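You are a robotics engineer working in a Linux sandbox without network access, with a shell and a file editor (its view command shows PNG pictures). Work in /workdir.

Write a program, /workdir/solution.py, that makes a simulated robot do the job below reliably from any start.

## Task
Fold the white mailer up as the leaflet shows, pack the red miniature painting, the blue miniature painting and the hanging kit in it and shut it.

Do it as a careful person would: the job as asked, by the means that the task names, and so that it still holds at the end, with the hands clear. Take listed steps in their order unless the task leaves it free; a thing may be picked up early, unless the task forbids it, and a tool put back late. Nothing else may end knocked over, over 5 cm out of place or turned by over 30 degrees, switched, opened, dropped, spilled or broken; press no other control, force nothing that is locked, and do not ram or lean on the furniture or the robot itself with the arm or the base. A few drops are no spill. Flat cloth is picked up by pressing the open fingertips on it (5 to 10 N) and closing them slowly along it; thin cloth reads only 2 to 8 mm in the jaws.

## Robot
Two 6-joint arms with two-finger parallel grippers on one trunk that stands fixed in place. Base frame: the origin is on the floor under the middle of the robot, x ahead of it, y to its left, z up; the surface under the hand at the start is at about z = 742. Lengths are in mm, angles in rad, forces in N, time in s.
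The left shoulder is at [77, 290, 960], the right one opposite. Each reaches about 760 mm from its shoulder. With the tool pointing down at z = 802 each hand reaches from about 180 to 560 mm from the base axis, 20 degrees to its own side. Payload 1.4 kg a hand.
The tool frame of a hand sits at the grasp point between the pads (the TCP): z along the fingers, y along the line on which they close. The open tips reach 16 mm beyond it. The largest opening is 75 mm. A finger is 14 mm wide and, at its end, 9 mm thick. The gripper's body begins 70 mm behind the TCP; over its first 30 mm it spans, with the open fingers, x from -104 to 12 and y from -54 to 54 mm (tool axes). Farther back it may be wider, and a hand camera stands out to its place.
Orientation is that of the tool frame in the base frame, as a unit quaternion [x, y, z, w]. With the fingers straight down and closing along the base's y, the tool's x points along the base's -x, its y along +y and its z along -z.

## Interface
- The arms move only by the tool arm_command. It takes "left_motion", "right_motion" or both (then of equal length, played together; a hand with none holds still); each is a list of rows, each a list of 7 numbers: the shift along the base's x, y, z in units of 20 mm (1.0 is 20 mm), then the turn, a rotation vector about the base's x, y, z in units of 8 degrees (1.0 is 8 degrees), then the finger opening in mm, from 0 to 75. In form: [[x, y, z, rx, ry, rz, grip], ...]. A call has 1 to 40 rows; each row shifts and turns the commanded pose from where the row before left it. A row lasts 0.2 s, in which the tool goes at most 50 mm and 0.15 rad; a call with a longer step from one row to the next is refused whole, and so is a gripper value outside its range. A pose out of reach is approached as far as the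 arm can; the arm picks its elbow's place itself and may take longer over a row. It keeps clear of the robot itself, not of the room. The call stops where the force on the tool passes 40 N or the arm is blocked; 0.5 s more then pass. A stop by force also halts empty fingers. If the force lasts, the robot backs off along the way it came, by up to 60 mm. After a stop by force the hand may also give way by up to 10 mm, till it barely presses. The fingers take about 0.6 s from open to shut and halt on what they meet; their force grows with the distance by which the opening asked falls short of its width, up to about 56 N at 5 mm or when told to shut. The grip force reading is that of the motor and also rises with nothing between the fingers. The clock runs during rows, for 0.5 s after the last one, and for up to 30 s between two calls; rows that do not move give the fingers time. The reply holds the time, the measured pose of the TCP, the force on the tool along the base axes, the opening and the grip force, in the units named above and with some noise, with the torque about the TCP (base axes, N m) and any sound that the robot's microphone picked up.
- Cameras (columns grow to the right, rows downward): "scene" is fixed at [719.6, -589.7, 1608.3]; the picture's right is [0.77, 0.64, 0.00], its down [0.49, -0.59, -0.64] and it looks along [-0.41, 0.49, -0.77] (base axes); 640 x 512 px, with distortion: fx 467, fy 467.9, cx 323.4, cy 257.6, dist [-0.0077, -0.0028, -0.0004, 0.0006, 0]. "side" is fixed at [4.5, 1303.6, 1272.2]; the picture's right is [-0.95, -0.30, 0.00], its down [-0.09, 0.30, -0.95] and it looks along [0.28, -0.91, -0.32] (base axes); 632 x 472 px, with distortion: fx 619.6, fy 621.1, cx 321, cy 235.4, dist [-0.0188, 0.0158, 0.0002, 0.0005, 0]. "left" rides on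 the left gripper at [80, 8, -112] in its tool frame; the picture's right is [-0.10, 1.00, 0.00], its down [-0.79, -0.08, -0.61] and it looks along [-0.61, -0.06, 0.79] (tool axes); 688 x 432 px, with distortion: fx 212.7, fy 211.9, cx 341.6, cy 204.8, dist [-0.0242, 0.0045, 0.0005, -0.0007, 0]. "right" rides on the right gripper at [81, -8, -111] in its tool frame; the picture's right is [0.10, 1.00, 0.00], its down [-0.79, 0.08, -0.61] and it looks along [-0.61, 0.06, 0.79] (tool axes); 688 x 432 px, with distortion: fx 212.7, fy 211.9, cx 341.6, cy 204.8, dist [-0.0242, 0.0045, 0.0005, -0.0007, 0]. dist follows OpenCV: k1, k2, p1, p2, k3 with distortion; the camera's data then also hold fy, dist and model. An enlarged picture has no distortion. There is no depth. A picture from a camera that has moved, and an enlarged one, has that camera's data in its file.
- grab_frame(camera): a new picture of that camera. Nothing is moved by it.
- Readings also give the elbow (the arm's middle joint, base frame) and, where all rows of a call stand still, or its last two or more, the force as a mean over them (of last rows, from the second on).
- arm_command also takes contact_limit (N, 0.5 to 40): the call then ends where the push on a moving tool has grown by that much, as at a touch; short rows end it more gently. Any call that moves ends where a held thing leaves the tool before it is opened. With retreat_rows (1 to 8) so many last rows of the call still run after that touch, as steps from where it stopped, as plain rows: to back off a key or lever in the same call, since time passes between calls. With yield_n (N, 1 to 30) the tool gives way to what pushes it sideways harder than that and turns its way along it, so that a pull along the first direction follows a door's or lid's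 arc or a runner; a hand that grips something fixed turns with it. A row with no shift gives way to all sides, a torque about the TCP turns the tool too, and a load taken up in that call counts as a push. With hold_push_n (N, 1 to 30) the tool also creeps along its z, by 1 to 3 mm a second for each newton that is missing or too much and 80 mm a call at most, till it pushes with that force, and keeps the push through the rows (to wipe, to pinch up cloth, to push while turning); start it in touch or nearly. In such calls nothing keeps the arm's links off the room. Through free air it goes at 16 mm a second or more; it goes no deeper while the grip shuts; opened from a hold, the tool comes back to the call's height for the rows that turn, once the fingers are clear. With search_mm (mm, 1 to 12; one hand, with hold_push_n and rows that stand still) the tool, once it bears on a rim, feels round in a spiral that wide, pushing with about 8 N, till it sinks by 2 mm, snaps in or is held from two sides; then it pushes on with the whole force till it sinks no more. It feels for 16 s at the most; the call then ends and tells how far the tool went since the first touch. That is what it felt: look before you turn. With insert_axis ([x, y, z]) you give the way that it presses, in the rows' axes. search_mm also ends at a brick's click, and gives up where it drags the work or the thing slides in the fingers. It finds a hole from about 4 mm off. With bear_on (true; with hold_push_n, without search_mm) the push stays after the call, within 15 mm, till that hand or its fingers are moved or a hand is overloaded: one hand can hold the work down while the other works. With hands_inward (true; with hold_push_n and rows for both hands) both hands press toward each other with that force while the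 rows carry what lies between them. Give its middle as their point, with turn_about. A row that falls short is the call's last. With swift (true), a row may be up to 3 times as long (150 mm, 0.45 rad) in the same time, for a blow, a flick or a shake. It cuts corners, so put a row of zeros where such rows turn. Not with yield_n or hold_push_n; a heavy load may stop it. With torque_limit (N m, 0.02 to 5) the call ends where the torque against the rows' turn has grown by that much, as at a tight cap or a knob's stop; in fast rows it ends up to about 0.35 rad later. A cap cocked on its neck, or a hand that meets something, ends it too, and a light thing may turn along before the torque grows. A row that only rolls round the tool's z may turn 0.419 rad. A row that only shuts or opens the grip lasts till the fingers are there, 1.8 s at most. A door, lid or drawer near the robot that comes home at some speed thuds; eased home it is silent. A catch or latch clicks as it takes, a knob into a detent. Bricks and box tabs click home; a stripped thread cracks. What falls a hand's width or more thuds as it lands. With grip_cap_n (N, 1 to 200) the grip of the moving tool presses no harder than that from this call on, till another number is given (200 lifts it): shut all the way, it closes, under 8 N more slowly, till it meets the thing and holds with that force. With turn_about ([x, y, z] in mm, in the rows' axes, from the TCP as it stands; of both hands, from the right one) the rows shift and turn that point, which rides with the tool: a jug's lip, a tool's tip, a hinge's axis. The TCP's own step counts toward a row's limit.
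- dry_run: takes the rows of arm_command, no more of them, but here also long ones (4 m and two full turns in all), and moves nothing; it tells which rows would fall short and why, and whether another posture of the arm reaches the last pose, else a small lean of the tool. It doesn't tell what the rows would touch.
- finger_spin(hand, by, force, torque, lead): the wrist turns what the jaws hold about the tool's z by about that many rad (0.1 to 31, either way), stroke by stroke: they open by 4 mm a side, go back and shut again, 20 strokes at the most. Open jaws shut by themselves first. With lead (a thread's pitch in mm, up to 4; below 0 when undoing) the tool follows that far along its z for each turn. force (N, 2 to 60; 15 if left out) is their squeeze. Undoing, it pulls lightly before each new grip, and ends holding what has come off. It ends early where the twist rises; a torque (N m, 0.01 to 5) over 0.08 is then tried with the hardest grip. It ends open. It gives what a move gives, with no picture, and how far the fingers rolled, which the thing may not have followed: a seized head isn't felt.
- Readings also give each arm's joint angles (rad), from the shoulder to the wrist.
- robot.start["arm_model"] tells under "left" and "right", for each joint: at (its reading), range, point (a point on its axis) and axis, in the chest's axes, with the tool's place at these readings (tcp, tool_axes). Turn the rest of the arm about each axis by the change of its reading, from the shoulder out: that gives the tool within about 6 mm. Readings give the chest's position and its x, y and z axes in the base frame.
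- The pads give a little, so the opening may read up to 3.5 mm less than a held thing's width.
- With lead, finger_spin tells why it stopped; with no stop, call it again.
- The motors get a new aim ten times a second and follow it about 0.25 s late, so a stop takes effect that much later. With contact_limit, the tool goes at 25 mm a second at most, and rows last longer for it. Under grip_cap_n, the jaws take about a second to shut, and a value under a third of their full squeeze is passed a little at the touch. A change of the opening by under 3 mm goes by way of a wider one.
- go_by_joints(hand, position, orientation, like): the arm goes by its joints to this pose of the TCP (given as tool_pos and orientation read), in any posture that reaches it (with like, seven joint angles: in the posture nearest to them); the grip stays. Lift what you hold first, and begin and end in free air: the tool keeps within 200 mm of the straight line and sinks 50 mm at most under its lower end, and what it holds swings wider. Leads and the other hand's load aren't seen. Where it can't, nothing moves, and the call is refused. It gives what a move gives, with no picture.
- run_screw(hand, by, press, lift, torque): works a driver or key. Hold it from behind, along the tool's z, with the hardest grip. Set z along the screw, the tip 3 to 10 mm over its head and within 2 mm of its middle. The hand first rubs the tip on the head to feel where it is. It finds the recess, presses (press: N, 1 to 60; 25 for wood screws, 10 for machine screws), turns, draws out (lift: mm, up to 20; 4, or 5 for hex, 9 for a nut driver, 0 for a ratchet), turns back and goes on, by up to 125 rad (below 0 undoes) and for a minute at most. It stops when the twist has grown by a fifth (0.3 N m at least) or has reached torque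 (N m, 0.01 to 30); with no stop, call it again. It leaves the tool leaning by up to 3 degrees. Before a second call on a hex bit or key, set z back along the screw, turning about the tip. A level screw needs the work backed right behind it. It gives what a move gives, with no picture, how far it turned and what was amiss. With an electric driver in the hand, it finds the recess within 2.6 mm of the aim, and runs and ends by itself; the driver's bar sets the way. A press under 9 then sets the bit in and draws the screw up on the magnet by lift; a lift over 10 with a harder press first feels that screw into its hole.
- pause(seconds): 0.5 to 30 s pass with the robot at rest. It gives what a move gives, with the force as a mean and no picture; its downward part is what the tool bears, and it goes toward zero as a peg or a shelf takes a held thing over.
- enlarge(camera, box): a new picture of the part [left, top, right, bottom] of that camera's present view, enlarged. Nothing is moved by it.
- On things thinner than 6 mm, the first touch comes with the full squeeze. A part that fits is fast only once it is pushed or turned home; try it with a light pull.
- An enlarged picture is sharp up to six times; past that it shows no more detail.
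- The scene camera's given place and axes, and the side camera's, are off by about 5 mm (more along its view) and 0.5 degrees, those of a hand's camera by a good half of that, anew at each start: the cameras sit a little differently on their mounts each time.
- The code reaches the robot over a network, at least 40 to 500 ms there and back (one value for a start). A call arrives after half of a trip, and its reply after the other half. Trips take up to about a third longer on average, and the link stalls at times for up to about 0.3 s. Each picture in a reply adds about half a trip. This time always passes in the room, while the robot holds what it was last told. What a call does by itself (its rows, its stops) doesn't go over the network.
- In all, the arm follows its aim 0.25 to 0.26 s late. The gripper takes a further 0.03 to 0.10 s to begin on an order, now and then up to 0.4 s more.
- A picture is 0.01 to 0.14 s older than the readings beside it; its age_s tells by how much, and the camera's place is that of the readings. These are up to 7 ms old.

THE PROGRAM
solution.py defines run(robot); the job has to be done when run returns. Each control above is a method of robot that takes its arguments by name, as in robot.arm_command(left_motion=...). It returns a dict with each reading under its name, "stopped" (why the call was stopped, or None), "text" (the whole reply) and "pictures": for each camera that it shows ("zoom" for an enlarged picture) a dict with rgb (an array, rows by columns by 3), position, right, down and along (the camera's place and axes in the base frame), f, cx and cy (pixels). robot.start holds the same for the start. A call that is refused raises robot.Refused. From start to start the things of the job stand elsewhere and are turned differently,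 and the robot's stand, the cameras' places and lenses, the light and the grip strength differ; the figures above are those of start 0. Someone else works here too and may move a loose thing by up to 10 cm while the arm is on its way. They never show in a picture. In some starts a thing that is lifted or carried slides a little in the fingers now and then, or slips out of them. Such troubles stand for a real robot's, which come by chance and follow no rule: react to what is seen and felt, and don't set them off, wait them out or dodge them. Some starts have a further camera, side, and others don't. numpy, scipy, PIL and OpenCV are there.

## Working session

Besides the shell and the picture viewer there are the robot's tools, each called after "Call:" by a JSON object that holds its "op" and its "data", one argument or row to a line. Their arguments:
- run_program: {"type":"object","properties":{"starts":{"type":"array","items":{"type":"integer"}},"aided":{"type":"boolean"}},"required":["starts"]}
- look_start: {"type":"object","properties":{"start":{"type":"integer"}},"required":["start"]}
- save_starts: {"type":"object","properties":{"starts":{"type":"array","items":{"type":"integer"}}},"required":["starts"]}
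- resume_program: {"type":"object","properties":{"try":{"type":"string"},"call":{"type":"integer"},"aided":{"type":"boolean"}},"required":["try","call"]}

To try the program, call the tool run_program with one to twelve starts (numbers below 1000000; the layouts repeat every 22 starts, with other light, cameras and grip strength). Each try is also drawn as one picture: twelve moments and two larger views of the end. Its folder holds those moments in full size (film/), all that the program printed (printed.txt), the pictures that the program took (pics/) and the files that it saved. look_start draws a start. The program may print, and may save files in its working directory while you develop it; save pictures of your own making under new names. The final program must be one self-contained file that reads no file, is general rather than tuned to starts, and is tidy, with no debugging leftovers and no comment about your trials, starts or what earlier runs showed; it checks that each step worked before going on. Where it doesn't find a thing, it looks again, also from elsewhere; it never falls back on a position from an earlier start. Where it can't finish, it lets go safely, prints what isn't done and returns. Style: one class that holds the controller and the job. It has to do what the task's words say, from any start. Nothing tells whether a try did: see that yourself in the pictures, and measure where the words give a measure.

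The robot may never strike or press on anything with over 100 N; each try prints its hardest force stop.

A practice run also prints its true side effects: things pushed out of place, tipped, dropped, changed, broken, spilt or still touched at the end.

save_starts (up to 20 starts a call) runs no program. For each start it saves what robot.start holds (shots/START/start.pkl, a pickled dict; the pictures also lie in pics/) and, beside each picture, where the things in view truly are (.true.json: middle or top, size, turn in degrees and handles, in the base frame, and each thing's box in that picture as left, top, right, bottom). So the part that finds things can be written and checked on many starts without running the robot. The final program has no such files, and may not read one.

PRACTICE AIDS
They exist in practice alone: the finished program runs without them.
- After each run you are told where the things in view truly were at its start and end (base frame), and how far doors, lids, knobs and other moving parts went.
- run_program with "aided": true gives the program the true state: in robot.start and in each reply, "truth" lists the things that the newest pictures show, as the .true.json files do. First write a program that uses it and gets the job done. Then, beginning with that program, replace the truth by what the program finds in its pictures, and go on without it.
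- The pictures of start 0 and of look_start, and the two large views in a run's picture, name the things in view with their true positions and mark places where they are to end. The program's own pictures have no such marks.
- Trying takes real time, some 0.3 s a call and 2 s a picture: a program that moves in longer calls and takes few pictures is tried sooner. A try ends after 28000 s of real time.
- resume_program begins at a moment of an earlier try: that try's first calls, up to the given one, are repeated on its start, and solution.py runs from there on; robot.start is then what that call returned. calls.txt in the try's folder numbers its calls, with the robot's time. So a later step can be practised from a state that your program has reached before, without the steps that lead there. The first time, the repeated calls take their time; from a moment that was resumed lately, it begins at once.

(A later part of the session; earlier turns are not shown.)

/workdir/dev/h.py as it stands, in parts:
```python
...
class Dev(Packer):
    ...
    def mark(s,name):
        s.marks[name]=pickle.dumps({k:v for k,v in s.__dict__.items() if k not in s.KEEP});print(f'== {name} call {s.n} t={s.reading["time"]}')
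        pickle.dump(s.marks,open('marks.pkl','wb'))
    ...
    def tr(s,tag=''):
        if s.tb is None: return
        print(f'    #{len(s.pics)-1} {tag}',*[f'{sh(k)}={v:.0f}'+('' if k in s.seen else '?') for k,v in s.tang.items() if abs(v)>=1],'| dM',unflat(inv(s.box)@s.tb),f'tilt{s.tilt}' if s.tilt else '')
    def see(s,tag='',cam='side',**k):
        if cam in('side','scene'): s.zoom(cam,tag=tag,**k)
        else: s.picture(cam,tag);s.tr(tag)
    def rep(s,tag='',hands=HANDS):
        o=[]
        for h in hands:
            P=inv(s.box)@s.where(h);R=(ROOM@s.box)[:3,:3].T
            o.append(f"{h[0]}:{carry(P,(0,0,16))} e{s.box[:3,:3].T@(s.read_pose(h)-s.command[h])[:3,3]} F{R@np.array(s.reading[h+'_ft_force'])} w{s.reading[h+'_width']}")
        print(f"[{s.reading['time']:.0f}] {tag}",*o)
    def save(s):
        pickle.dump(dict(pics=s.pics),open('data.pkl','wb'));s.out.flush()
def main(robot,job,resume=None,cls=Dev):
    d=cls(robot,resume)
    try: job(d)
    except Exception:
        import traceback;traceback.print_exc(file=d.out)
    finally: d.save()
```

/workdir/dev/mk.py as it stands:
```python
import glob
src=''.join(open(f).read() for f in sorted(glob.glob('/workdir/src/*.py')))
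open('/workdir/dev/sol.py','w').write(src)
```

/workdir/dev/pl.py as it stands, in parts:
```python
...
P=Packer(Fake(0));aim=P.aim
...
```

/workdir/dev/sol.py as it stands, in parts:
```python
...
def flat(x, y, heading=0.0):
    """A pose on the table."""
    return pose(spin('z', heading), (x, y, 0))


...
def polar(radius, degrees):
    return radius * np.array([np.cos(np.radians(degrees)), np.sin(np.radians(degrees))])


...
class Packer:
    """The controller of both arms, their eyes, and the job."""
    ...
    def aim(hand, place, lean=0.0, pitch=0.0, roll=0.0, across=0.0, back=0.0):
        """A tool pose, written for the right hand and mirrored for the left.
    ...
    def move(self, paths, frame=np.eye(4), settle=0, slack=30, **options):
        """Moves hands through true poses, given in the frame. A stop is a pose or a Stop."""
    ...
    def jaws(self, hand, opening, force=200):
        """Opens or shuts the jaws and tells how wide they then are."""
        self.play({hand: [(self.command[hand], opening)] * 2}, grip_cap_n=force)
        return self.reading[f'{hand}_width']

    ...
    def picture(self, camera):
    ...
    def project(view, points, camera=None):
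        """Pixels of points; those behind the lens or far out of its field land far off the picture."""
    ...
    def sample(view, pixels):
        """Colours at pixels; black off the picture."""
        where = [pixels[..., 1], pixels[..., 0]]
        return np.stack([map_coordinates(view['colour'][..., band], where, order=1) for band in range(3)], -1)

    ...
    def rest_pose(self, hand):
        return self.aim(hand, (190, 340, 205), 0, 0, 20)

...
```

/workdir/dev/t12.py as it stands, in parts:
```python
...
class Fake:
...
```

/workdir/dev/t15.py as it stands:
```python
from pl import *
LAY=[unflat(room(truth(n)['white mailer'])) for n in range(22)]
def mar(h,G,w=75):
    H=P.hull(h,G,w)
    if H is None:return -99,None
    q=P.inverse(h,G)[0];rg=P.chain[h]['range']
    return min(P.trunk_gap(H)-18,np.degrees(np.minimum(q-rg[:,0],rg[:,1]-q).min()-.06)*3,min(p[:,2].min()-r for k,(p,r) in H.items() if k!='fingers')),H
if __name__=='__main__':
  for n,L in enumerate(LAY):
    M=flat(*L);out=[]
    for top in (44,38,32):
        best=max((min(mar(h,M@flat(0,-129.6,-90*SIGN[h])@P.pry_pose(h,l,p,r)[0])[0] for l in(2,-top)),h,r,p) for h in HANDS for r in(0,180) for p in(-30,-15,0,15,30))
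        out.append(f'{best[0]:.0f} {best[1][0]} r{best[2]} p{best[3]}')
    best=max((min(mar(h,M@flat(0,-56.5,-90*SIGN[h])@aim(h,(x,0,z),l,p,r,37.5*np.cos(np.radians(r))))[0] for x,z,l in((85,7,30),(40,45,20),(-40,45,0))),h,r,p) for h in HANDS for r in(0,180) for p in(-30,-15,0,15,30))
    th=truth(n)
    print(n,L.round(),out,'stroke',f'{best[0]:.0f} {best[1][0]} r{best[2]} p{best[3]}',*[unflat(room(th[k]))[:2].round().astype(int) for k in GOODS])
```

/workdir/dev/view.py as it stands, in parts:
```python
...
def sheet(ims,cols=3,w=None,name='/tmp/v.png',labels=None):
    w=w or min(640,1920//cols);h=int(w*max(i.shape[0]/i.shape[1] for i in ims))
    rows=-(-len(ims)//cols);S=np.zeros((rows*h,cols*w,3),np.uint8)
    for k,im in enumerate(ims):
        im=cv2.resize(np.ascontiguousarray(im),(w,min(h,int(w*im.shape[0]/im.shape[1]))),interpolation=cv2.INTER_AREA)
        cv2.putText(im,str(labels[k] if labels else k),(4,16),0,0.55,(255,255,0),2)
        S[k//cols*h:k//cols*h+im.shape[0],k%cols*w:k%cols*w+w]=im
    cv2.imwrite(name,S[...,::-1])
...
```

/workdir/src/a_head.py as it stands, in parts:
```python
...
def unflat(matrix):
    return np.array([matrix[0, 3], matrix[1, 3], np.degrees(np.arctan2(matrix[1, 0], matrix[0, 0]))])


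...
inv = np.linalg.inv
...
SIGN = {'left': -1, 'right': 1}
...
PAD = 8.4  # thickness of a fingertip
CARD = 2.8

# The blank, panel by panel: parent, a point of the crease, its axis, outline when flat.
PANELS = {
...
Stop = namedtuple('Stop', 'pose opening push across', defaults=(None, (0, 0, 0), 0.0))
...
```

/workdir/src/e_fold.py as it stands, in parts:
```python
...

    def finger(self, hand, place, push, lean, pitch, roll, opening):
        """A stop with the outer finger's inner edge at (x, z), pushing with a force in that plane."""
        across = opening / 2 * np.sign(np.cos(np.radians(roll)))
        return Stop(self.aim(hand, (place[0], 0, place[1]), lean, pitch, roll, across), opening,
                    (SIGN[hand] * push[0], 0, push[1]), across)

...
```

```bash
cd /workdir; ./v all 5 300 | cut -c1-100
```

```text
/workdir/runs/035_start18
resumed above 39 [np.float64(0.4), np.float64(0.3)]
--- 2 0 4 75 2
[60] down r:[  45.8 -100.     0.3] e[-0.   1.2  5.6] F[-0.1  0.   3.3] w75.0
[62] load r:[ 45.5 -89.4   0.7] e[  6.6 -25.4  -2. ] F[ 2.7 -6.7  0.6] w75.0
[63] 1 r:[ 45.3 -89.2   3. ] e[  7.3 -23.9  -7.6] F[-1.8 -0.1 -1.4] w75.0
    #0 1 F=1 lw=-1 L=4? | dM [14.3  4.6 -2.3] 
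[66] 12 r:[ 37.1 -70.6  19.8] e[ 1.7 -8.3 -4. ] F[ 0.1 -1.1 -0.2] w75.0
    #1 12 lw=-1 L=4? | dM [13.3  4.7 -2.3] 
--- 2 0 8 75 2
[72] down r:[ 44.6 -99.1   0.4] e[-1.9  2.4  5.9] F[ 0.2 -0.1  4.2] w75.0
[75] load r:[ 44.4 -87.9   0.9] e[ 12.2 -52.1 -10.7] F[  3. -11.   1.] w75.0
[76] 1 r:[ 44.5 -87.4   1.4] e[ 13.2 -50.  -18. ] F[-0.6 -6.3 -1.1] w75.0
    #2 1 lw=-1 L=4? | dM [13.3  4.7 -1.3] 
[78] 12 r:[ 44.9 -85.9  11.8] e[ 15.2 -50.5 -20.1] F[-1.3 -3.5 -3.5] w75.0
    #3 12 F=8 lw=-1 L=4? | dM [13.4  5.7 -1.3] 
--- 2 0 8 75 8
[85] down r:[  45.7 -100.1    0.4] e[-0.6  1.7  6. ] F[ 2.  -2.7  2.9] w75.0
[88] load r:[ 44.1 -85.5   2. ] e[ 12.3 -49.6  -9.7] F[-3.7 -2.9  0. ] w75.0
[89] 1 r:[ 44.3 -85.5   2.8] e[ 14.  -48.7 -15.2] F[ 1.1 -6.4 -0.3] w75.0
    #4 1 L=4? | dM [13.5  6.7 -1.3] 
[90] 12 r:[ 36.7 -55.7  22.1] e[  7.7 -22.1 -11.3] F[-2.1  2.2 -3.6] w75.0
    #5 12 L=4? | dM [13.5  6.7 -1.3] 
--- -3 0 5 0 2
[95] down r:[  44.4 -145.8   -0.8] e[-2.2  1.4  5.8] F[-2.5  1.9  1.8] w0.0
[97] load r:[  42.7 -131.5   -1.2] e[  6.4 -28.2  -1.8] F[ 1.8 -7.5  2.1] w0.0
[99] 1 r:[  42.5 -131.4    0.6] e[  7.8 -27.9  -8. ] F[-0.6 -2.5 -1.2] w0.0
    #6 1 L=2 | dM [13.5  6.7 -1.3] 
[101] 12 r:[  42.6 -130.2   10.5] e[  8.9 -27.6  -9.8] F[-0.2 -5.  -3.2] w0.0
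    #7 12 F=8 L=2 | dM [13.5  6.7 -1.3] 
--- 0 0 5 0 2
[106] down r:[  45.  -145.6   -1.3] e[-0.9  1.6  5.1] F[-0.4  1.1  3. ] w0.0
[108] load r:[  43.1 -131.2   -0.3] e[  7.2 -27.5  -2.2] F[-0.1 -5.7  2. ] w0.0
[110] 1 r:[  42.9 -131.5    1.1] e[  8.2 -26.4  -5.9] F[-0.  -4.9 -0.4] w0.0
    #8 1 F=1 L=2 | dM [13.5  6.7 -1.3] 
[112] 12 r:[  42.7 -130.5    9.3] e[  8.8 -27.9 -12.3] F[-0.6 -3.  -4.4] w0.0
    #9 12 F=7 L=2 | dM [13.5  6.7 -0.3] 
--- 6 0 8 75 2
[118] down r:[ 45.6 -99.9   3.8] e[-0.6  2.2  6.7] F[-0.2 -1.3  5. ] w75.1
[121] load r:[ 44.1 -84.1   5.3] e[ 12.9 -46.8 -11.6] F[-0.8 -7.4  2. ] w75.3
[122] 1 r:[ 43.9 -83.7   6.3] e[ 14.1 -44.6 -17.4] F[-1.2 -4.  -1.5] w75.3
    #10 1 L=2? | dM [13.7  7.7 -0.3] 
[125] 12 r:[ 26.3 -37.8  35.5] e[-0.5 -2.4 -4.1] F[-0.6  0.3 -1.2] w75.2
    #11 12 L=2? | dM [12.7  7.8 -0.3] 
--- 12 0 5 75 2
[131] down r:[  45.7 -100.5    8.3] e[-1.1  1.6  7.2] F[-1.3 -1.8  5.9] w74.8
[133] load r:[ 44.  -85.5   9.9] e[  7.7 -25.9  -5.4] F[ 0.8 -7.   2.4] w75.1
[134] 1 r:[ 35.1 -68.4  16.9] e[ 1.5 -7.6 -5.4] F[-3.5  3.1 -2.5] w75.0
    #12 1 L=2? | dM [12.7  7.8 -0.3] 
[137] 12 r:[ 32.9 -61.2  33.4] e[-0.2 -1.3 -2.5] F[-1.8  1.2 -1.2] w75.0
    #13 12 L=2? | dM [12.7  7.8 -0.3] 
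```

View /tmp/v.png

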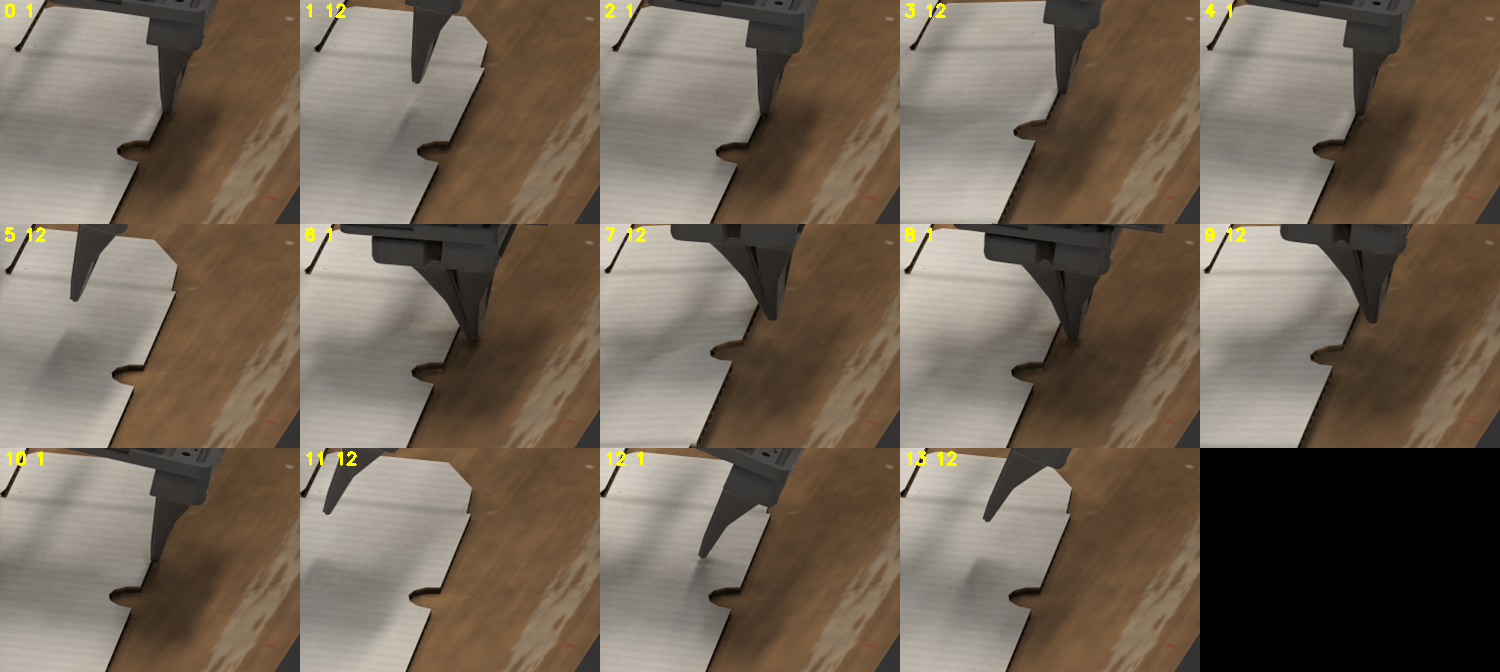

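```bash
cd /workdir/dev; cat > t16.py <<'E'
from t15 import *
h='right'
def flip(phi,lean,p,r=0): 
    x,z=polar(113,phi)+polar(40,90-lean);return aim(h,(x,0,z),lean,p,r)
PATH=[(0,20),(0,0),(40,-35),(90,-48),(120,-58),(150,-62),(168,-62),(168,-70)]
for p in (-15,0,15,30):
  for y in (400,440):
    for xb in (-50,50,150,250):
        print(p,y,xb,[round(mar(h,flat(xb,y)@flip(a,l,p),3)[0]) for a,l in PATH])
print('drag')
for p in (0,15):
  for l in (0,20):
    print(p,l,[round(mar(h,flat(0,420,hd)@flat(0,-56.5,-90)@aim(h,(*polar(40,90-l)[:1],0,38),l,p,0),3)[0]) for hd in (-30,-15,0,30,60,90,120,144,160,180)])
E
python3 t16.py
```

```text
-15 400 -50 [72, 20, -99, -99, -99, -99, -99, -99]
-15 400 50 [69, 48, -99, -99, -99, -99, -99, -99]
-15 400 150 [55, 58, -99, -99, -99, -99, -99, -99]
-15 400 250 [30, 56, 4, -99, -99, -99, -99, -99]
-15 440 -50 [38, -99, -99, -99, -99, -99, -99, -99]
-15 440 50 [41, 16, -99, -99, -99, -99, -99, -99]
-15 440 150 [28, 31, -99, -99, -99, -99, -99, -99]
-15 440 250 [-99, 29, -99, -99, -99, -99, -99, -99]
0 400 -50 [100, 92, -99, -99, -99, -99, -99, -99]
0 400 50 [100, 114, -99, -99, -99, -99, -99, -99]
0 400 150 [100, 123, 25, -99, -99, -99, -99, -99]
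0 400 250 [95, 122, 70, -99, -99, -99, -99, -99]
0 440 -50 [100, 69, -99, -99, -99, -99, -99, -99]
0 440 50 [100, 95, -99, -99, -99, -99, -99, -99]
0 440 150 [100, 106, 6, -99, -99, -99, -99, -99]
0 440 250 [78, 104, 54, -99, -99, -99, -99, -99]
15 400 -50 [95, 101, -99, -99, -99, -99, -99, -99]
15 400 50 [95, 101, 31, -99, -99, -99, -99, -99]
15 400 150 [95, 101, 88, -99, -99, -99, -99, -99]
15 400 250 [95, 101, 111, 41, -99, -99, -99, -99]
15 440 -50 [95, 120, -99, -99, -99, -99, -99, -99]
15 440 50 [95, 120, 18, -99, -99, -99, -99, -99]
15 440 150 [95, 120, 81, -99, -99, -99, -99, -99]
15 440 250 [95, 120, 131, 35, -99, -99, -99, -99]
30 400 -50 [71, 71, 21, -99, -99, -99, -99, -99]
30 400 50 [71, 71, 76, -99, -99, -99, -99, -99]
30 400 150 [71, 71, 76, 38, -99, -99, -99, -99]
30 400 250 [71, 71, 76, 84, 44, 2, -99, -99]
30 440 -50 [83, 95, 8, -99, -99, -99, -99, -99]
30 440 50 [83, 95, 97, -99, -99, -99, -99, -99]
30 440 150 [83, 95, 115, 40, -99, -99, -99, -99]
30 440 250 [83, 95, 115, 91, 50, 1, -99, -99]
drag
0 0 [-99, -99, -99, 59, 102, 80, 52, 20, -99, -99]
0 20 [-99, -99, -99, 56, 100, 100, 46, -99, -99, -99]
15 0 [-99, -99, -99, 37, 102, 118, 118, 118, 110, 83]
15 20 [-99, -99, -99, 30, 73, 95, 95, 65, -99, -99]
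```

```bash
cd /workdir/dev; cat > t16.py <<'E'
from t15 import *
h='right'
def flip(phi,lean,p,r=0): 
    x,z=polar(113,phi)+polar(40,90-lean);return aim(h,(-x,0,z),-lean,p,r)
PATH=[(0,20),(0,0),(40,-35),(90,-48),(120,-58),(150,-62),(168,-62),(168,-70)]
for p in (0,15):
  for y in (400,440):
    for xb in (0,50,100,150):
        print(p,y,xb,[round(mar(h,flat(xb,y)@flip(a,l,p),3)[0]) for a,l in PATH])
print('drag')
for p in (-15,0,15):
  for l in (0,20):
    print(p,l,[round(mar(h,flat(0,420,hd)@flat(0,-56.5,-90)@aim(h,(*polar(40,90-l)[:1],0,38),l,p,180),3)[0]) for hd in (-150,-144,-135,-120,-90,-60,-30,0,15,30,45,60)])
for n,L in enumerate(LAY):
    print(n,L.round(),[(h[0],[round(max(mar(h,flat(*L)@flat(0,-56.5,-90*SIGN[h])@aim(h,(*polar(40,90-l)[:1],0,38),l,p,180),3)[0] for p in (-15,0,15))) for l in(0,20)]) for h in HANDS],end='; ')
E
python3 t16.py
```

```text
0 400 0 [-99, -99, 145, 120, 82, 68, 35, 16]
0 400 50 [-99, 13, 145, 114, 80, 68, 35, 16]
0 400 100 [-99, 61, 145, 110, 82, 66, 35, 16]
0 400 150 [-99, 84, 138, 92, 50, 25, 28, -99]
0 440 0 [-99, -99, 125, 118, 82, 68, 35, 16]
0 440 50 [-99, -99, 129, 113, 80, 68, 35, 16]
0 440 100 [-99, 18, 126, 103, 74, 49, 35, 13]
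0 440 150 [-99, 58, 119, 77, 35, 7, 8, -99]
15 400 0 [-99, 60, 111, 117, 102, 66, 33, 14]
15 400 50 [-99, 101, 111, 117, 89, 66, 33, 14]
15 400 100 [20, 101, 111, 117, 80, 65, 33, 14]
15 400 150 [66, 101, 111, 113, 76, 66, 33, 14]
15 440 0 [-99, -99, 141, 145, 101, 66, 33, 14]
15 440 50 [-99, 79, 141, 133, 89, 66, 33, 14]
15 440 100 [-99, 111, 141, 122, 80, 65, 33, 14]
15 440 150 [46, 120, 141, 113, 76, 66, 33, 14]
drag
-15 0 [3, 14, 29, 53, 97, 102, 118, 118, 118, 106, 53, 1]
-15 20 [-99, -99, -99, -99, -99, 73, 76, 90, 78, 78, 50, -99]
0 0 [35, 27, 5, -99, -99, 27, 63, 89, 99, 107, 74, 22]
0 20 [-99, -99, -99, -99, -99, -99, 82, 96, 75, 67, 71, 14]
15 0 [45, 20, -99, -99, -99, -99, -99, 23, 56, 87, 87, 41]
15 20 [-99, -99, -99, -99, -99, -99, -99, 73, 73, 63, 60, 37]
0 [ 20. 410. -65.] [('l', [31, 27]), ('r', [92, 68])]; 1 [-16. 373. -11.] [('l', [88, 38]), ('r', [94, 51])]; 2 [ 37. 421.  39.] [('l', [114, 71]), ('r', [91, 69])]; 3 [122. 451.  98.] [('l', [-99, -99]), ('r', [-99, -99])]; 4 [  7. 469.   1.] [('l', [118, 100]), ('r', [118, 100])]; 5 [175. 412.  73.] [('l', [-99, -99]), ('r', [-99, -99])]; 6 [ 86. 425.   3.] [('l', [112, 100]), ('r', [119, 96])]; 7 [ 31. 417. -56.] [('l', [65, 63]), ('r', [99, 68])]; 8 [-11. 463. -49.] [('l', [63, 62]), ('r', [114, 95])]; 9 [ 39. 394.  -8.] [('l', [112, 64]), ('r', [116, 73])]; 10 [-164.  415.  -41.] [('l', [50, 45]), ('r', [-99, -99])]; 11 [-12. 418. -14.] [('l', [118, 76]), ('r', [118, 97])]; 12 [ 36. 367. 144.] [('l', [65, -99]), ('r', [-99, -99])]; 13 [ 42. 454. -50.] [('l', [77, 73]), ('r', [118, 95])]; 14 [-118.  402.   82.] [('l', [94, 84]), ('r', [-99, -99])]; 15 [ 68. 415.  22.] [('l', [118, 80]), ('r', [111, 72])]; 16 [ 49. 402. -45.] [('l', [88, 71]), ('r', [90, 75])]; 17 [-80. 456.  61.] [('l', [118, 95]), ('r',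 [46, 44])]; 18 [ -9. 413.   5.] [('l', [118, 89]), ('r', [118, 81])]; 19 [ 56. 489. -34.] [('l', [61, 100]), ('r', [118, 95])]; 20 [ 53. 463. -29.] [('l', [86, 100]), ('r', [118, 100])]; 21 [ 56. 391.  14.] [('l', [111, 70]), ('r', [103, 51])]; 
```

```bash
cd /workdir; python3 - <<'E'
s=open('src/e_fold.py').read()
i=s.index('    def finger(')
s=s[:i]+'''    def finger(self, hand, place, push, lean, pitch, roll):
        """A stop with the inner edge of the shut fingertips at (x, z), pushing with a force in that plane."""
        across = -PAD * np.sign(np.cos(np.radians(roll)))
        return Stop(self.aim(hand, (place[0], 0, place[1]), lean, pitch, roll, across), 0,
                    (SIGN[hand] * push[0], 0, push[1]), across)

    def behind(self, hand, angle, normal, axial, *stance):
        """A stop with the fingers behind the edge of a wall whose crease is the frame's y axis."""
        place = polar(WALL, angle) + polar(CARD / 2, angle - 90) + (0, CARD / 2) - polar(18, max(90, angle))
        return self.finger(hand, place, polar(normal, angle + 90) - polar(axial, angle), *stance)

    def flick(self, hand, frame, edge, path, force, *stance):
        """Bends a flat panel up by pressing the fingers against its edge and lifting it by friction."""
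        def at(place, push=(0, 0), lean=-3):
            return self.finger(hand, place, push, lean, *stance)

        self.move({hand: [at((edge + 8, 40)), at((edge + 8, 10))]}, frame, settle=2)
        self.move({hand: at((edge + 8, -5))}, frame, step=5)
        self.move({hand: at((edge, -4), (-force, 0))}, frame, step=8)
        self.move({hand: at((edge, 10), (-force, 0))}, frame, step=2.5)
        self.move({hand: [at(*stop) for stop in path]}, frame, step=6)
'''
open('src/e_fold.py','w').write(s)
s=open('src/a_head.py').read()
s=s.replace("CARD = 2.8\n","CARD = 2.8\nWALL = 73.0\n")
open('src/a_head.py','w').write(s)
s=open('dev/h.py').read()
s=s.replace("    def save(s):","""    def sync(s,cam='scene'):
        if not hasattr(s,'gauge'): s.gauge=s.box@inv(s.tb);return
        s.box=s.gauge@s.tb;s.box=flat(*unflat(s.box))
    def save(s):""").replace("'| dM',unflat(inv(s.box)@s.tb)","'| dM',unflat(inv(s.box)@getattr(s,'gauge',np.eye(4))@s.tb)")
open('dev/h.py','w').write(s)
E
cd dev; python3 mk.py; cd ..; cat > solution.py <<'E'
import sys; sys.path.insert(0,'/workdir/dev')
from h import *
def run(robot): main(robot,job,(33,'above'))
def job(d):
    h='right';A=d.aim;r=180;p=0;d.sync()
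    fr=d.box@flat(45,-56.5,-90)
    d.flick(h,fr,73,[(polar(73,a),polar(n,a+90)-polar(5,a),l) for a,n,l in((25,1.7,0),(50,2.7,5))],5,p,r);d.rep('flick',[h]);d.see('flick')
    d.move({h:[d.finger(h,(66,38),(0,0),10,p,r),d.finger(h,(85,25),(0,0),15,p,r),d.finger(h,(80,8),(0,0),20,p,r)]},fr,step=15);d.see('free');d.mark('free')
    d.move({h:[d.behind(h,a,n,x,l,p,r) for a,n,x,l in((22,0,3,20),(45,2.4,3,20),(70,3.4,1,20),(95,5,1,15),(115,7,2,10))]},fr,step=12);d.rep('115',[h]);d.see('115')
    d.move({h:[d.behind(h,85,2,0,15,p,r),d.behind(h,50,0,0,15,p,r),d.finger(h,(60,95),(0,0),10,p,r)]},fr,step=20)
    d.move({'left':[A('left',(55,5,10),35),A('left',(70,5,110),35)]},d.box);d.move({'left':(d.rest_pose('left'),75)});d.see('back');d.mark('back')
    fr=d.box@flat(0,-56.5,-90);p=-15
    G=lambda rr,l:A(h,(*polar(rr,90-l)[:1],0,polar(rr,90-l)[1]),l,p,180)
    d.move({h:[(G(100,25),50)]},fr);d.move({h:G(40,25)},fr,settle=1);print(d.jaws(h,0));d.see('pinch');d.mark('pinch')
    Q=flat(60,420,-90);q0=unflat(d.box)
    d.move({h:[flat(*(q0+t*(unflat(Q)-q0)))@flat(0,-56.5,-90)@G(40,l) for t,l in((.25,20),(.5,15),(.75,5),(1,0))]},step=20,turn=.08);d.box=Q;d.rep('dragged',[h]);d.see('dragged');d.mark('dragged')
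    fr=Q@flat(0,56.5,-90)
    def F(phi,l,R=0,H=.6):
        x,z=polar(113,phi)+polar(40,90-l);return Stop(A(h,(x,0,z),l,p,180),None,(-H*R,0,-R))
    for phi,l,R in((20,-22,1.5),(40,-35,2.3),(65,-42,3.2),(90,-48,4.2),(120,-58,5.3),(150,-62,6.5),(168,-62,7)):
        d.move({h:F(phi,l,R,.7 if phi<100 else .2)},fr,step=15,turn=.08);d.rep(str(phi),[h]);d.see(str(phi),X=(0,60,60),size=500)
    d.mark('over')
    for phi,l,R in((140,-58,3),(110,-45,1),(85,-30,0),(55,-15,0),(25,-5,0),(0,0,0)):
        d.move({h:F(phi,l,R,0)},fr,step=20,turn=.1)
        if phi in(85,25,0): d.rep(str(phi),[h]);d.see(str(phi),X=(0,60,60),size=500)
    d.mark('flipped')
E
```

```text
(no output)
```

Call:
{"op": "resume_program", "data": {
  "try": "033_start18",
  "call": 39,
  "aided": true
}}

```text
start 18: the program ran to its end; ended at 114 s after 47 calls; force stops 0; side effects: art mailer front is still touched; picture: runs/036_start18/film.png
truly, at the start (base frame, mm): white mailer middle [413.0, 9.0, 744.0], turned -85.0 degrees; red miniature painting middle [258.0, 377.0, 750.0], turned 145.0 degrees; white mailer inside top [417.0, 9.0, 745.0], turned -85.0 degrees; blue miniature painting middle [290.0, 258.0, 750.0], turned 162.0 degrees; hanging kit middle [423.0, -422.0, 750.0], turned -80.0 degrees; white mailer right front ear middle [333.0, -114.0, 744.0], turned to 0.4 degrees (shut 90.0, open 0.0); white mailer left inner wall middle [394.0, 217.0, 744.0], turned to 0.0 degrees (shut 90.0, open 0.0); white mailer left wall top middle [398.0, 178.0, 744.0], turned to -0.0 degrees (shut 90.0, open 0.0); white mailer front wall middle [321.0, 1.0, 744.0], turned to 0.2 degrees (shut 90.0, open 0.0); white mailer left outer wall middle [402.0, 139.0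, 744.0], turned to 0.0 degrees (shut 90.0, open 0.0); white mailer right outer wall middle [425.0, -120.0, 744.0], turned to -0.0 degrees (shut 90.0, open 0.0); white mailer left front ear middle [312.0, 115.0, 744.0], turned to 0.3 degrees (shut 90.0, open 0.0); white mailer right wall top middle [429.0, -160.0, 744.0], turned to 0.0 degrees (shut 90.0, open 0.0); white mailer right inner wall middle [433.0, -199.0, 744.0], turned to 0.1 degrees (shut 90.0, open 0.0); white mailer left back ear middle [494.0, 132.0, 744.0], turned to 0.5 degrees (shut 90.0, open 0.0); white mailer right back ear middle [515.0, -97.0, 744.0], turned to 0.3 degrees (shut 90.0, open 0.0)
truly, at the end (base frame, mm): white mailer middle [409.0, -96.0, 755.0], turned 179.0 degrees; red miniature painting middle [258.0, 377.0, 750.0], turned 145.0 degrees; white mailer inside top [409.0, -100.0, 757.0], turned 179.0 degrees; blue miniature painting middle [290.0, 258.0, 750.0], turned 162.0 degrees; hanging kit middle [421.0, -427.0, 750.0], turned -80.0 degrees; white mailer front wall middle [413.0, -37.0, 791.0], turned to 85.6 degrees (shut 90.0, open 0.0); white mailer right front ear middle [298.0, -34.0, 801.0], turned to -2.9 degrees (shut 90.0, open 0.0); white mailer left front ear middle [528.0, -38.0, 780.0], turned to -2.9 degrees (shut 90.0, open 0.0); white mailer right outer wall middle [279.0, -94.0, 768.0], turned to 0.3 degrees (shut 90.0, open 0.0); white mailer left outer wall middle [538.0, -99.0, 745.0], turned to 2.5 degrees (shut 90.0, open 0.0); white mailer back wall middle [407.0, -190.0, 755.0], turned to -0.4 degrees (shut 90.0, open 0.0); white mailer right wall top middle [240.0, -93.0, 771.0], turned to 1.2 degrees (shut 90.0, open 0.0); white mailer left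 wall top middle [578.0, -100.0, 743.0], turned to 2.7 degrees (shut 90.0, open 0.0); white mailer right back ear middle [292.0, -186.0, 766.0], turned to 1.1 degrees (shut 90.0, open 0.0); white mailer left back ear middle [521.0, -190.0, 745.0], turned to 1.6 degrees (shut 90.0, open 0.0); white mailer right inner wall middle [201.0, -92.0, 777.0], turned to 1.2 degrees (shut 90.0, open 0.0)
truly, parts that move: white mailer right front ear turns from 90 (shut) to 0 (open) degrees: 0.4 at the start, -11.7 to 0.4 on the way, -2.9 at the end; white mailer left inner wall turns from 90 (shut) to 0 (open) degrees: 0 at the start, 0 to 0 on the way, 0 at the end; white mailer left wall top turns from 90 (shut) to 0 (open) degrees: -0 at the start, -7.7 to 2.7 on the way, 2.7 at the end; white mailer front wall turns from 90 (shut) to 0 (open) degrees: 0.2 at the start, 0.2 to 143.5 on the way, 85.6 at the end; white mailer left outer wall turns from 90 (shut) to 0 (open) degrees: 0 at the start, -13.3 to 2.5 on the way, 2.5 at the end; white mailer right outer wall turns from 90 (shut) to 0 (open) degrees: -0 at the start, -2.8 to 2.2 on the way, 0.3 at the end; white mailer left front ear turns from 90 (shut) to 0 (open) degrees: 0.3 at the start, -11.6 to 0.3 on the way, -2.9 at the end; white mailer right wall top turns from 90 (shut) to 0 (open) degrees: 0 at the start, -1.5 to 2.1 on the way, 1.2 at the end
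```

```bash
cd /workdir; ./v all 4 380 | cut -c1-130
```

```text
/workdir/runs/036_start18
resumed above 39 [np.float64(0.4), np.float64(0.3)]
[68] flick r:[  45.6 -113.5   50. ] e[  8.6 -34.6 -12.7] F[-1.3 -3.5  0.5] w0.2
    #0 flick F=43 lw=-1 L=3? | dM [0. 0. 1.] 
    #1 free F=17 lw=-1 L=3 | dM [0. 0. 1.] 
== free call 50 t=70.7
[75] 115 r:[ 45.7 -26.9  49.3] e[  6.5 -11.8   0.5] F[ 2.6 -5.7  1.4] w0.2
    #2 115 F=125 lw=-1? L=3? | dM [0.1 1.  1. ] 
    #3 back F=64 lw=-1? L=3? | dM [-0.9  1.1  1. ] 
== back call 56 t=82.0
2.6
    #4 pinch F=65 lw=-1? L=3? | dM [-0.9  1.1  1. ] 
== pinch call 61 t=87.0
   !! 62 None ['right hand out of reach, approached as far as the arm can: row 8 (row 8: the arm would meet the other arm; short b
[90] dragged r:[ 87.9 -99.1  39.7] e[ 16.3 -15.7   2. ] F[3.2 0.3 1.2] w3.0
    #5 dragged F=70 lw=-1? L=3? | dM [ 20.7 -91.3  84.3] tilt1
== dragged call 63 t=89.5
[94] 20 r:[ 44.2 -38.7  67. ] e[ 39.  -13.5  -4.1] F[ 6.4 -1.3 -1.5] w3.0
    #6 20 rfe=-1 lt=1 F=102 ro=-1 lo=2 lbe=2 rbe=1 lw=-1? B=5 L=3? | dM [34.9  6.4 20.3] tilt10
[96] 40 r:[14.5  2.7 92.9] e[ 9.8 -3.1 -2.1] F[-2.3 -2.7  1.2] w2.3
    #7 40 rfe=-1 lt=-4 F=107 ro=-3 lo=-7 rt=-1 ri=-1 lbe=1 rbe=1 lw=-1? B=6 L=3? | dM [12.6 37.5 11.3] tilt14
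[97] 65 r:[ 10.6  49.9 116.2] e[ 7.6 -0.8 -2.7] F[ 0.7 -0.7 -3.1] w2.3
    #8 65 rfe=-1 lt=-6 F=105 ro=-2 lo=-12 rt=-1 ri=-1 lbe=1 rbe=1 lw=-1? B=9 L=3? | dM [ 9.9 80.4  8.3] tilt21
[99] 90 r:[  9.4 101.7 118.8] e[ 7.5 -2.2  0.2] F[ 7.2 -3.8 -0.3] w2.3
    #9 90 rfe=-1 lt=-8 F=108 ro=-2 lo=-13 rt=-1 ri=-1 lbe=1 rbe=1 lw=-1? B=10 L=3? | dM [  8.  128.4   8.3] tilt24
[101] 120 r:[  8.3 159.5  94.1] e[ 6.2  0.3 -2.2] F[ 0.5 -1.  -0.4] w2.3
    #10 120 rfe=-1 lt=-7 F=123 ro=-2 lo=-11 rt=-1 ri=-1? lbe=1 rbe=1 lw=-1? B=8 L=9 | dM [  5.9 182.4   8.3] tilt18
[103] 150 r:[  8.3 200.2  53.3] e[ 5.1 -3.6  6.2] F[ 1.9 -3.1  2.9] w2.3
    #11 150 rfe=-3 lt=-3 F=138 ro=-2 lo=-5 lfe=-2 rt=-1 ri=-1 lbe=1 rbe=1 lw=-1? B=7 | dM [  6.3 222.4   9.3] tilt7
[104] 168 r:[  7.  208.1  36.1] e[ 2.7 -8.6 23.3] F[ 4.9 -6.8 11.6] w2.3
    #12 168 rfe=-12 lt=-2 F=144 lo=-2 lfe=-12 rt=-1 ri=-1? lbe=1 rbe=1 lw=-1? B=13 L=-6 | dM [  5.1 229.4   9.3] tilt3
== over call 77 t=104.4
[109] 85 r:[  7.7  83.4 137.5] e[  8.7  15.7 -13.1] F[-7.2  2.1 -2.2] w2.8
    #13 85 rfe=-3 lt=-6 F=92 lo=-12 lfe=-3 rt=-1 ri=-1 lbe=1 rbe=1 lw=-1? B=8 L=5? | dM [ 11.3 122.5   5.3] tilt23
[112] 25 r:[ 12.7 -21.2  81.4] e[12.3 19.5 -5.2] F[ 4.9  4.1 -0.7] w2.8
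    #14 25 rfe=-3 F=83 ro=2 lfe=-3 rt=2 ri=2 lbe=1 rbe=1 lw=-1? B=2 L=5? | dM [17.5 39.7  3.3] tilt10
[114] 0 r:[  8.7 -40.8  50.6] e[10.  15.8 11.1] F[9.  7.4 3.9] w2.6
    #15 0 rfe=-3 lt=3 F=86 lo=2 lfe=-3 rt=1 ri=1 lbe=2 rbe=1 lw=-1? L=5? | dM [13.2 22.5  1.3] tilt5
== flipped call 86 t=113.7
```

View /tmp/v.png

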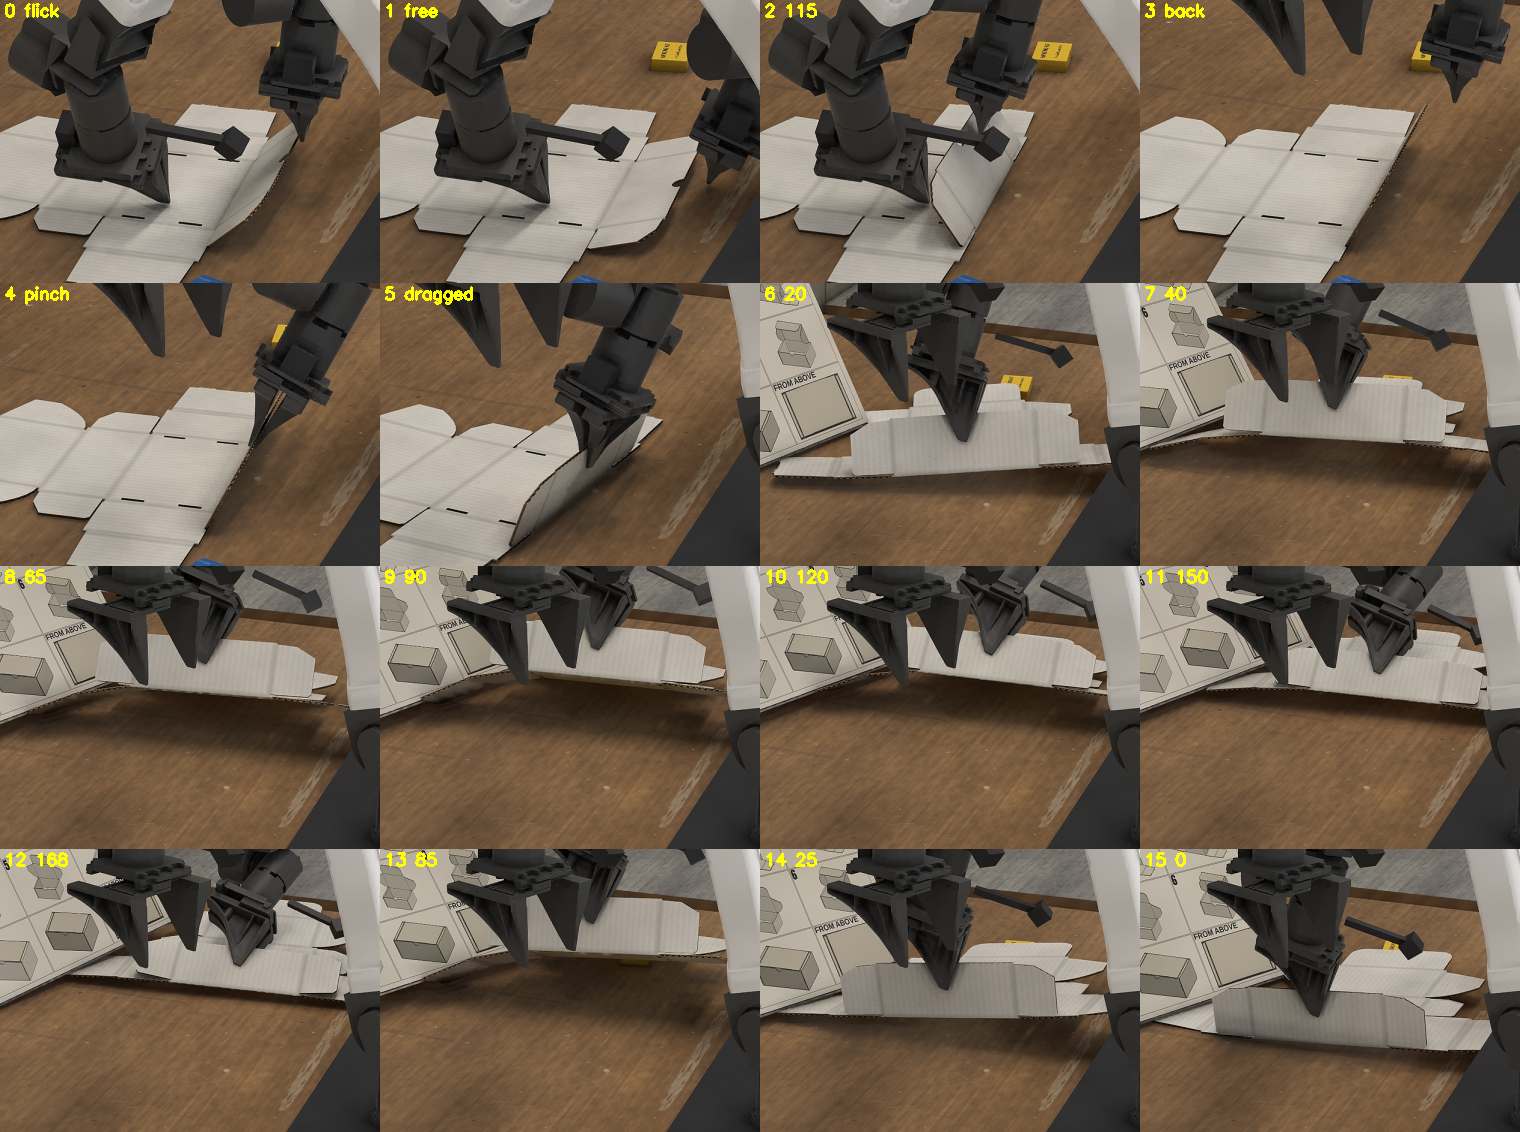

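```bash
cd /workdir/dev; cat > t16.py <<'E'
from t15 import *
from view import sheet
h='right'
def flip(phi,lean,p,r=0,g=45): 
    x,z=polar(113,phi)+polar(g,90-lean);return aim(h,(x,0,z),lean,p,r)
for p in (20,30,40):
  for xb in (150,200,250,300):
    y=410
    print(p,xb,[round(mar(h,flat(xb,y)@flip(a,l,p),3)[0]) for a,l in ((0,15),(90,-20),(130,-40),(168,-30),(168,-40),(168,-50),(168,-60))],
     [round(min(m:=mar('left',flat(xb,y)@aim('left',(25,0,3),l,pp,0),0)[0],99) ) for l,pp in((45,0),(55,0),(55,15))],
     [round(P.gap(mar('left',flat(xb,y)@aim('left',(25,0,3),55,0,0),0)[1],mar(h,flat(xb,y)@flip(a,l,p),3)[1])) for a,l in((90,-10),(115,-20)) if mar('left',flat(xb,y)@aim('left',(25,0,3),55,0,0),0)[1]])
ims=[]
for n in (18,0,4,7,10,12,14,19):
    Q=Packer(Fake(n));v=Q.picture('scene')
    xs,ys=np.arange(-700,701,3),np.arange(900,49,-3);g=np.stack(np.meshgrid(xs,ys,[0]),-1)[:,:,0]
    im=np.ascontiguousarray(Q.sample(v,Q.project(v,g)).astype(np.uint8))
    for x in range(-600,601,200): cv2.line(im,((x+700)//3,0),((x+700)//3,999),(0,255,255),1)
    for y in range(200,801,200): cv2.line(im,(0,(900-y)//3),(999,(900-y)//3),(0,255,255),1)
    ims.append(im)
sheet(ims,3,467)
E
python3 t16.py
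```

```text
20 150 [98, 76, -99, 18, -99, -99, -99] [26, 8, 5] [73, 25]
20 200 [98, 94, 13, 61, 11, -99, -99] [26, 8, 5] [73, 30]
20 250 [99, 111, 49, 93, 55, 7, -99] [26, 8, 5] [73, 30]
20 300 [104, 125, 81, 99, 83, 52, 3] [-99, 8, 5] [73, 30]
30 150 [81, 115, 21, 70, 11, -99, -99] [26, 8, 5] [73, 27]
30 200 [81, 115, 62, 81, 63, 9, -99] [26, 8, 5] [73, 30]
30 250 [81, 115, 89, 81, 77, 56, 6] [26, 8, 5] [73, 30]
30 300 [85, 115, 89, 81, 77, 56, 34] [-99, 8, 5] [73, 30]
40 150 [66, 91, 72, 70, 68, 8, -99] [26, 8, 5] [72, 29]
40 200 [66, 91, 72, 70, 68, 49, 10] [26, 8, 5] [72, 29]
40 250 [66, 91, 72, 70, 68, 49, 29] [26, 8, 5] [72, 29]
40 300 [66, 91, 72, 70, 68, 49, 29] [-99, 8, 5] [72, 29]
```

View /tmp/v.png

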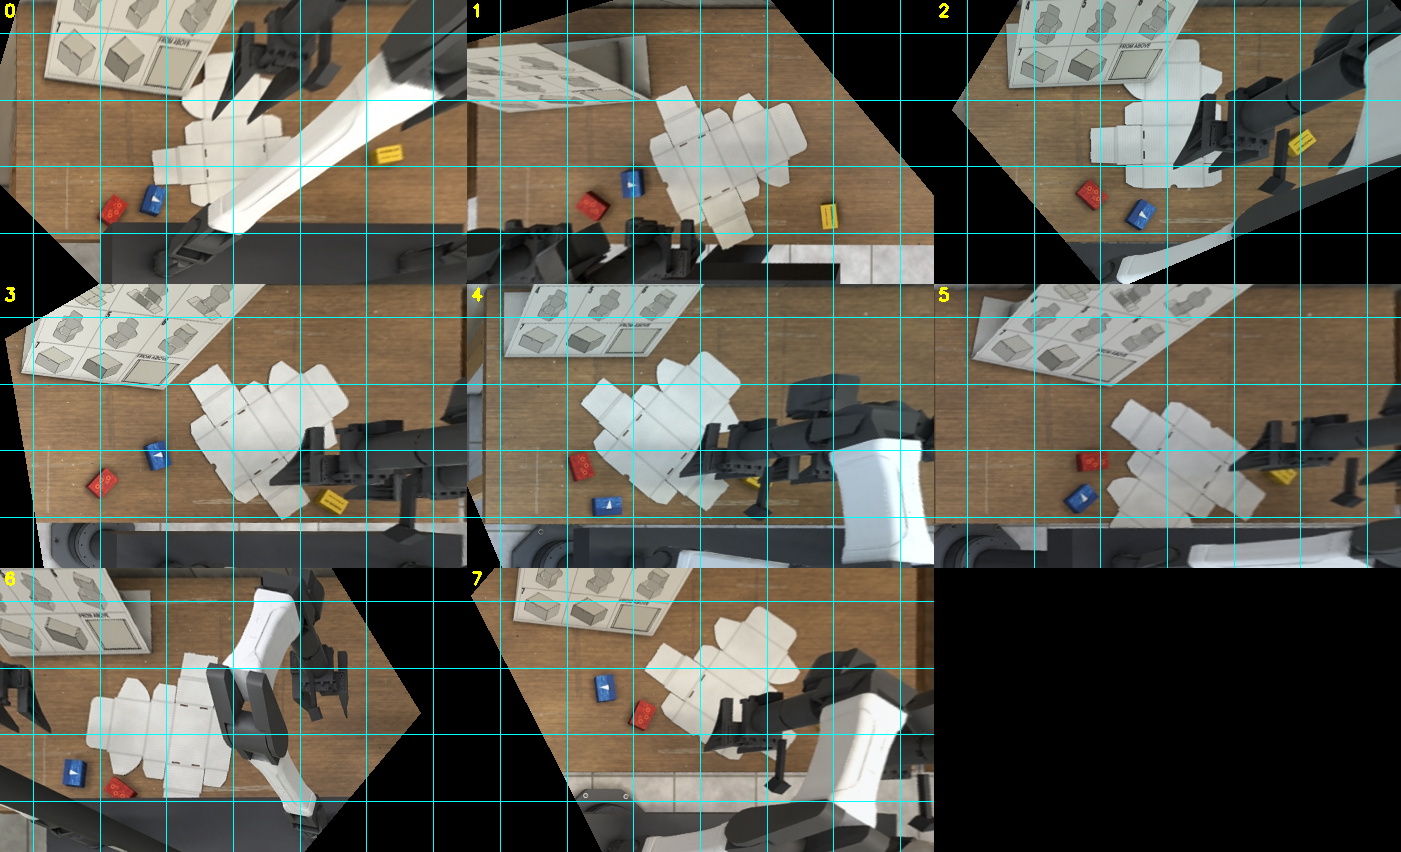

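```bash
cd /workdir/dev; cat > t16.py <<'E'
from t15 import *
import itertools as it
h='right'
def flip(phi,lean,p,r,g=45): 
    x,z=polar(113,phi)+polar(g,90-lean);return aim(h,(x,0,z),lean,p,r)
res=[]
for hd,xb,y,p in it.product((0,15,30,45,55),(100,200,300),(330,370,410),(0,20,40)):
    fr=flat(xb,y,hd)@flat(0,56.5,-90)
    if min(mar(h,fr@flip(a,l,p,180),3)[0] for a,l in((0,15),(0,-15)))<15: continue
    best=0
    for l in(-20,-30,-40,-50,-60):
        if min(mar(h,fr@flip(a,ll,p,180),3)[0] for a,ll in((168,l),(130,max(l,-40))))<12:break
        best=l
    res.append((best,hd,xb,y,p))
print(sorted(res)[:14])
# natural-lean flipper with a near-side holder
res=[]
for xb,y,p,gy in it.product((0,50,100),(410,450),(0,15),(0,50)):
    fr=flat(xb,y,-90)@flat(0,56.5,-90)@flat(0,-gy)
    W=[mar(h,fr@flip(a,l,-p,180),3) for a,l in((0,0),(50,-10),(95,-30))]
    if min(w[0] for w in W)<15: continue
    for l,pp,r in it.product((-20,0),(20,40),(-30,0,45,90)):
        G=flat(xb,y)@flat(95,-75)@aim('left',(0,0,3),l,pp,r);m,H=mar('left',G,0)
        if m<0: continue
        fl=min((pts[:,0]-rad-(xb+56.5))[pts[:,2]<190].min(initial=99) for pts,rad in H.values())
        res.append((round(min(m,fl,min(P.gap(H,w[1]) for w in W)-15)),round(m),round(fl),xb,y,p,gy,l,pp,r))
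print(sorted(res)[::-1][:6])
E
python3 t16.py
```

```text
[(0, 0, 100, 330, 0), (0, 0, 100, 330, 20), (0, 0, 100, 370, 0), (0, 0, 100, 370, 20), (0, 0, 100, 410, 0), (0, 0, 200, 330, 0), (0, 0, 200, 330, 20), (0, 0, 200, 330, 40), (0, 0, 200, 370, 0), (0, 0, 200, 370, 20), (0, 0, 200, 370, 40), (0, 0, 200, 410, 0), (0, 0, 200, 410, 20), (0, 0, 300, 330, 0)]
[(-9, 19, 8, 0, 410, 15, 50, -20, 40, 0), (-16, 31, -16, 100, 450, 15, 50, 0, 40, 0), (-16, 31, -16, 100, 450, 15, 0, 0, 40, 0), (-16, 31, -16, 100, 450, 0, 0, 0, 40, 0), (-16, 31, -16, 50, 450, 15, 50, 0, 40, 0), (-16, 31, -16, 50, 450, 15, 0, 0, 40, 0)]
```

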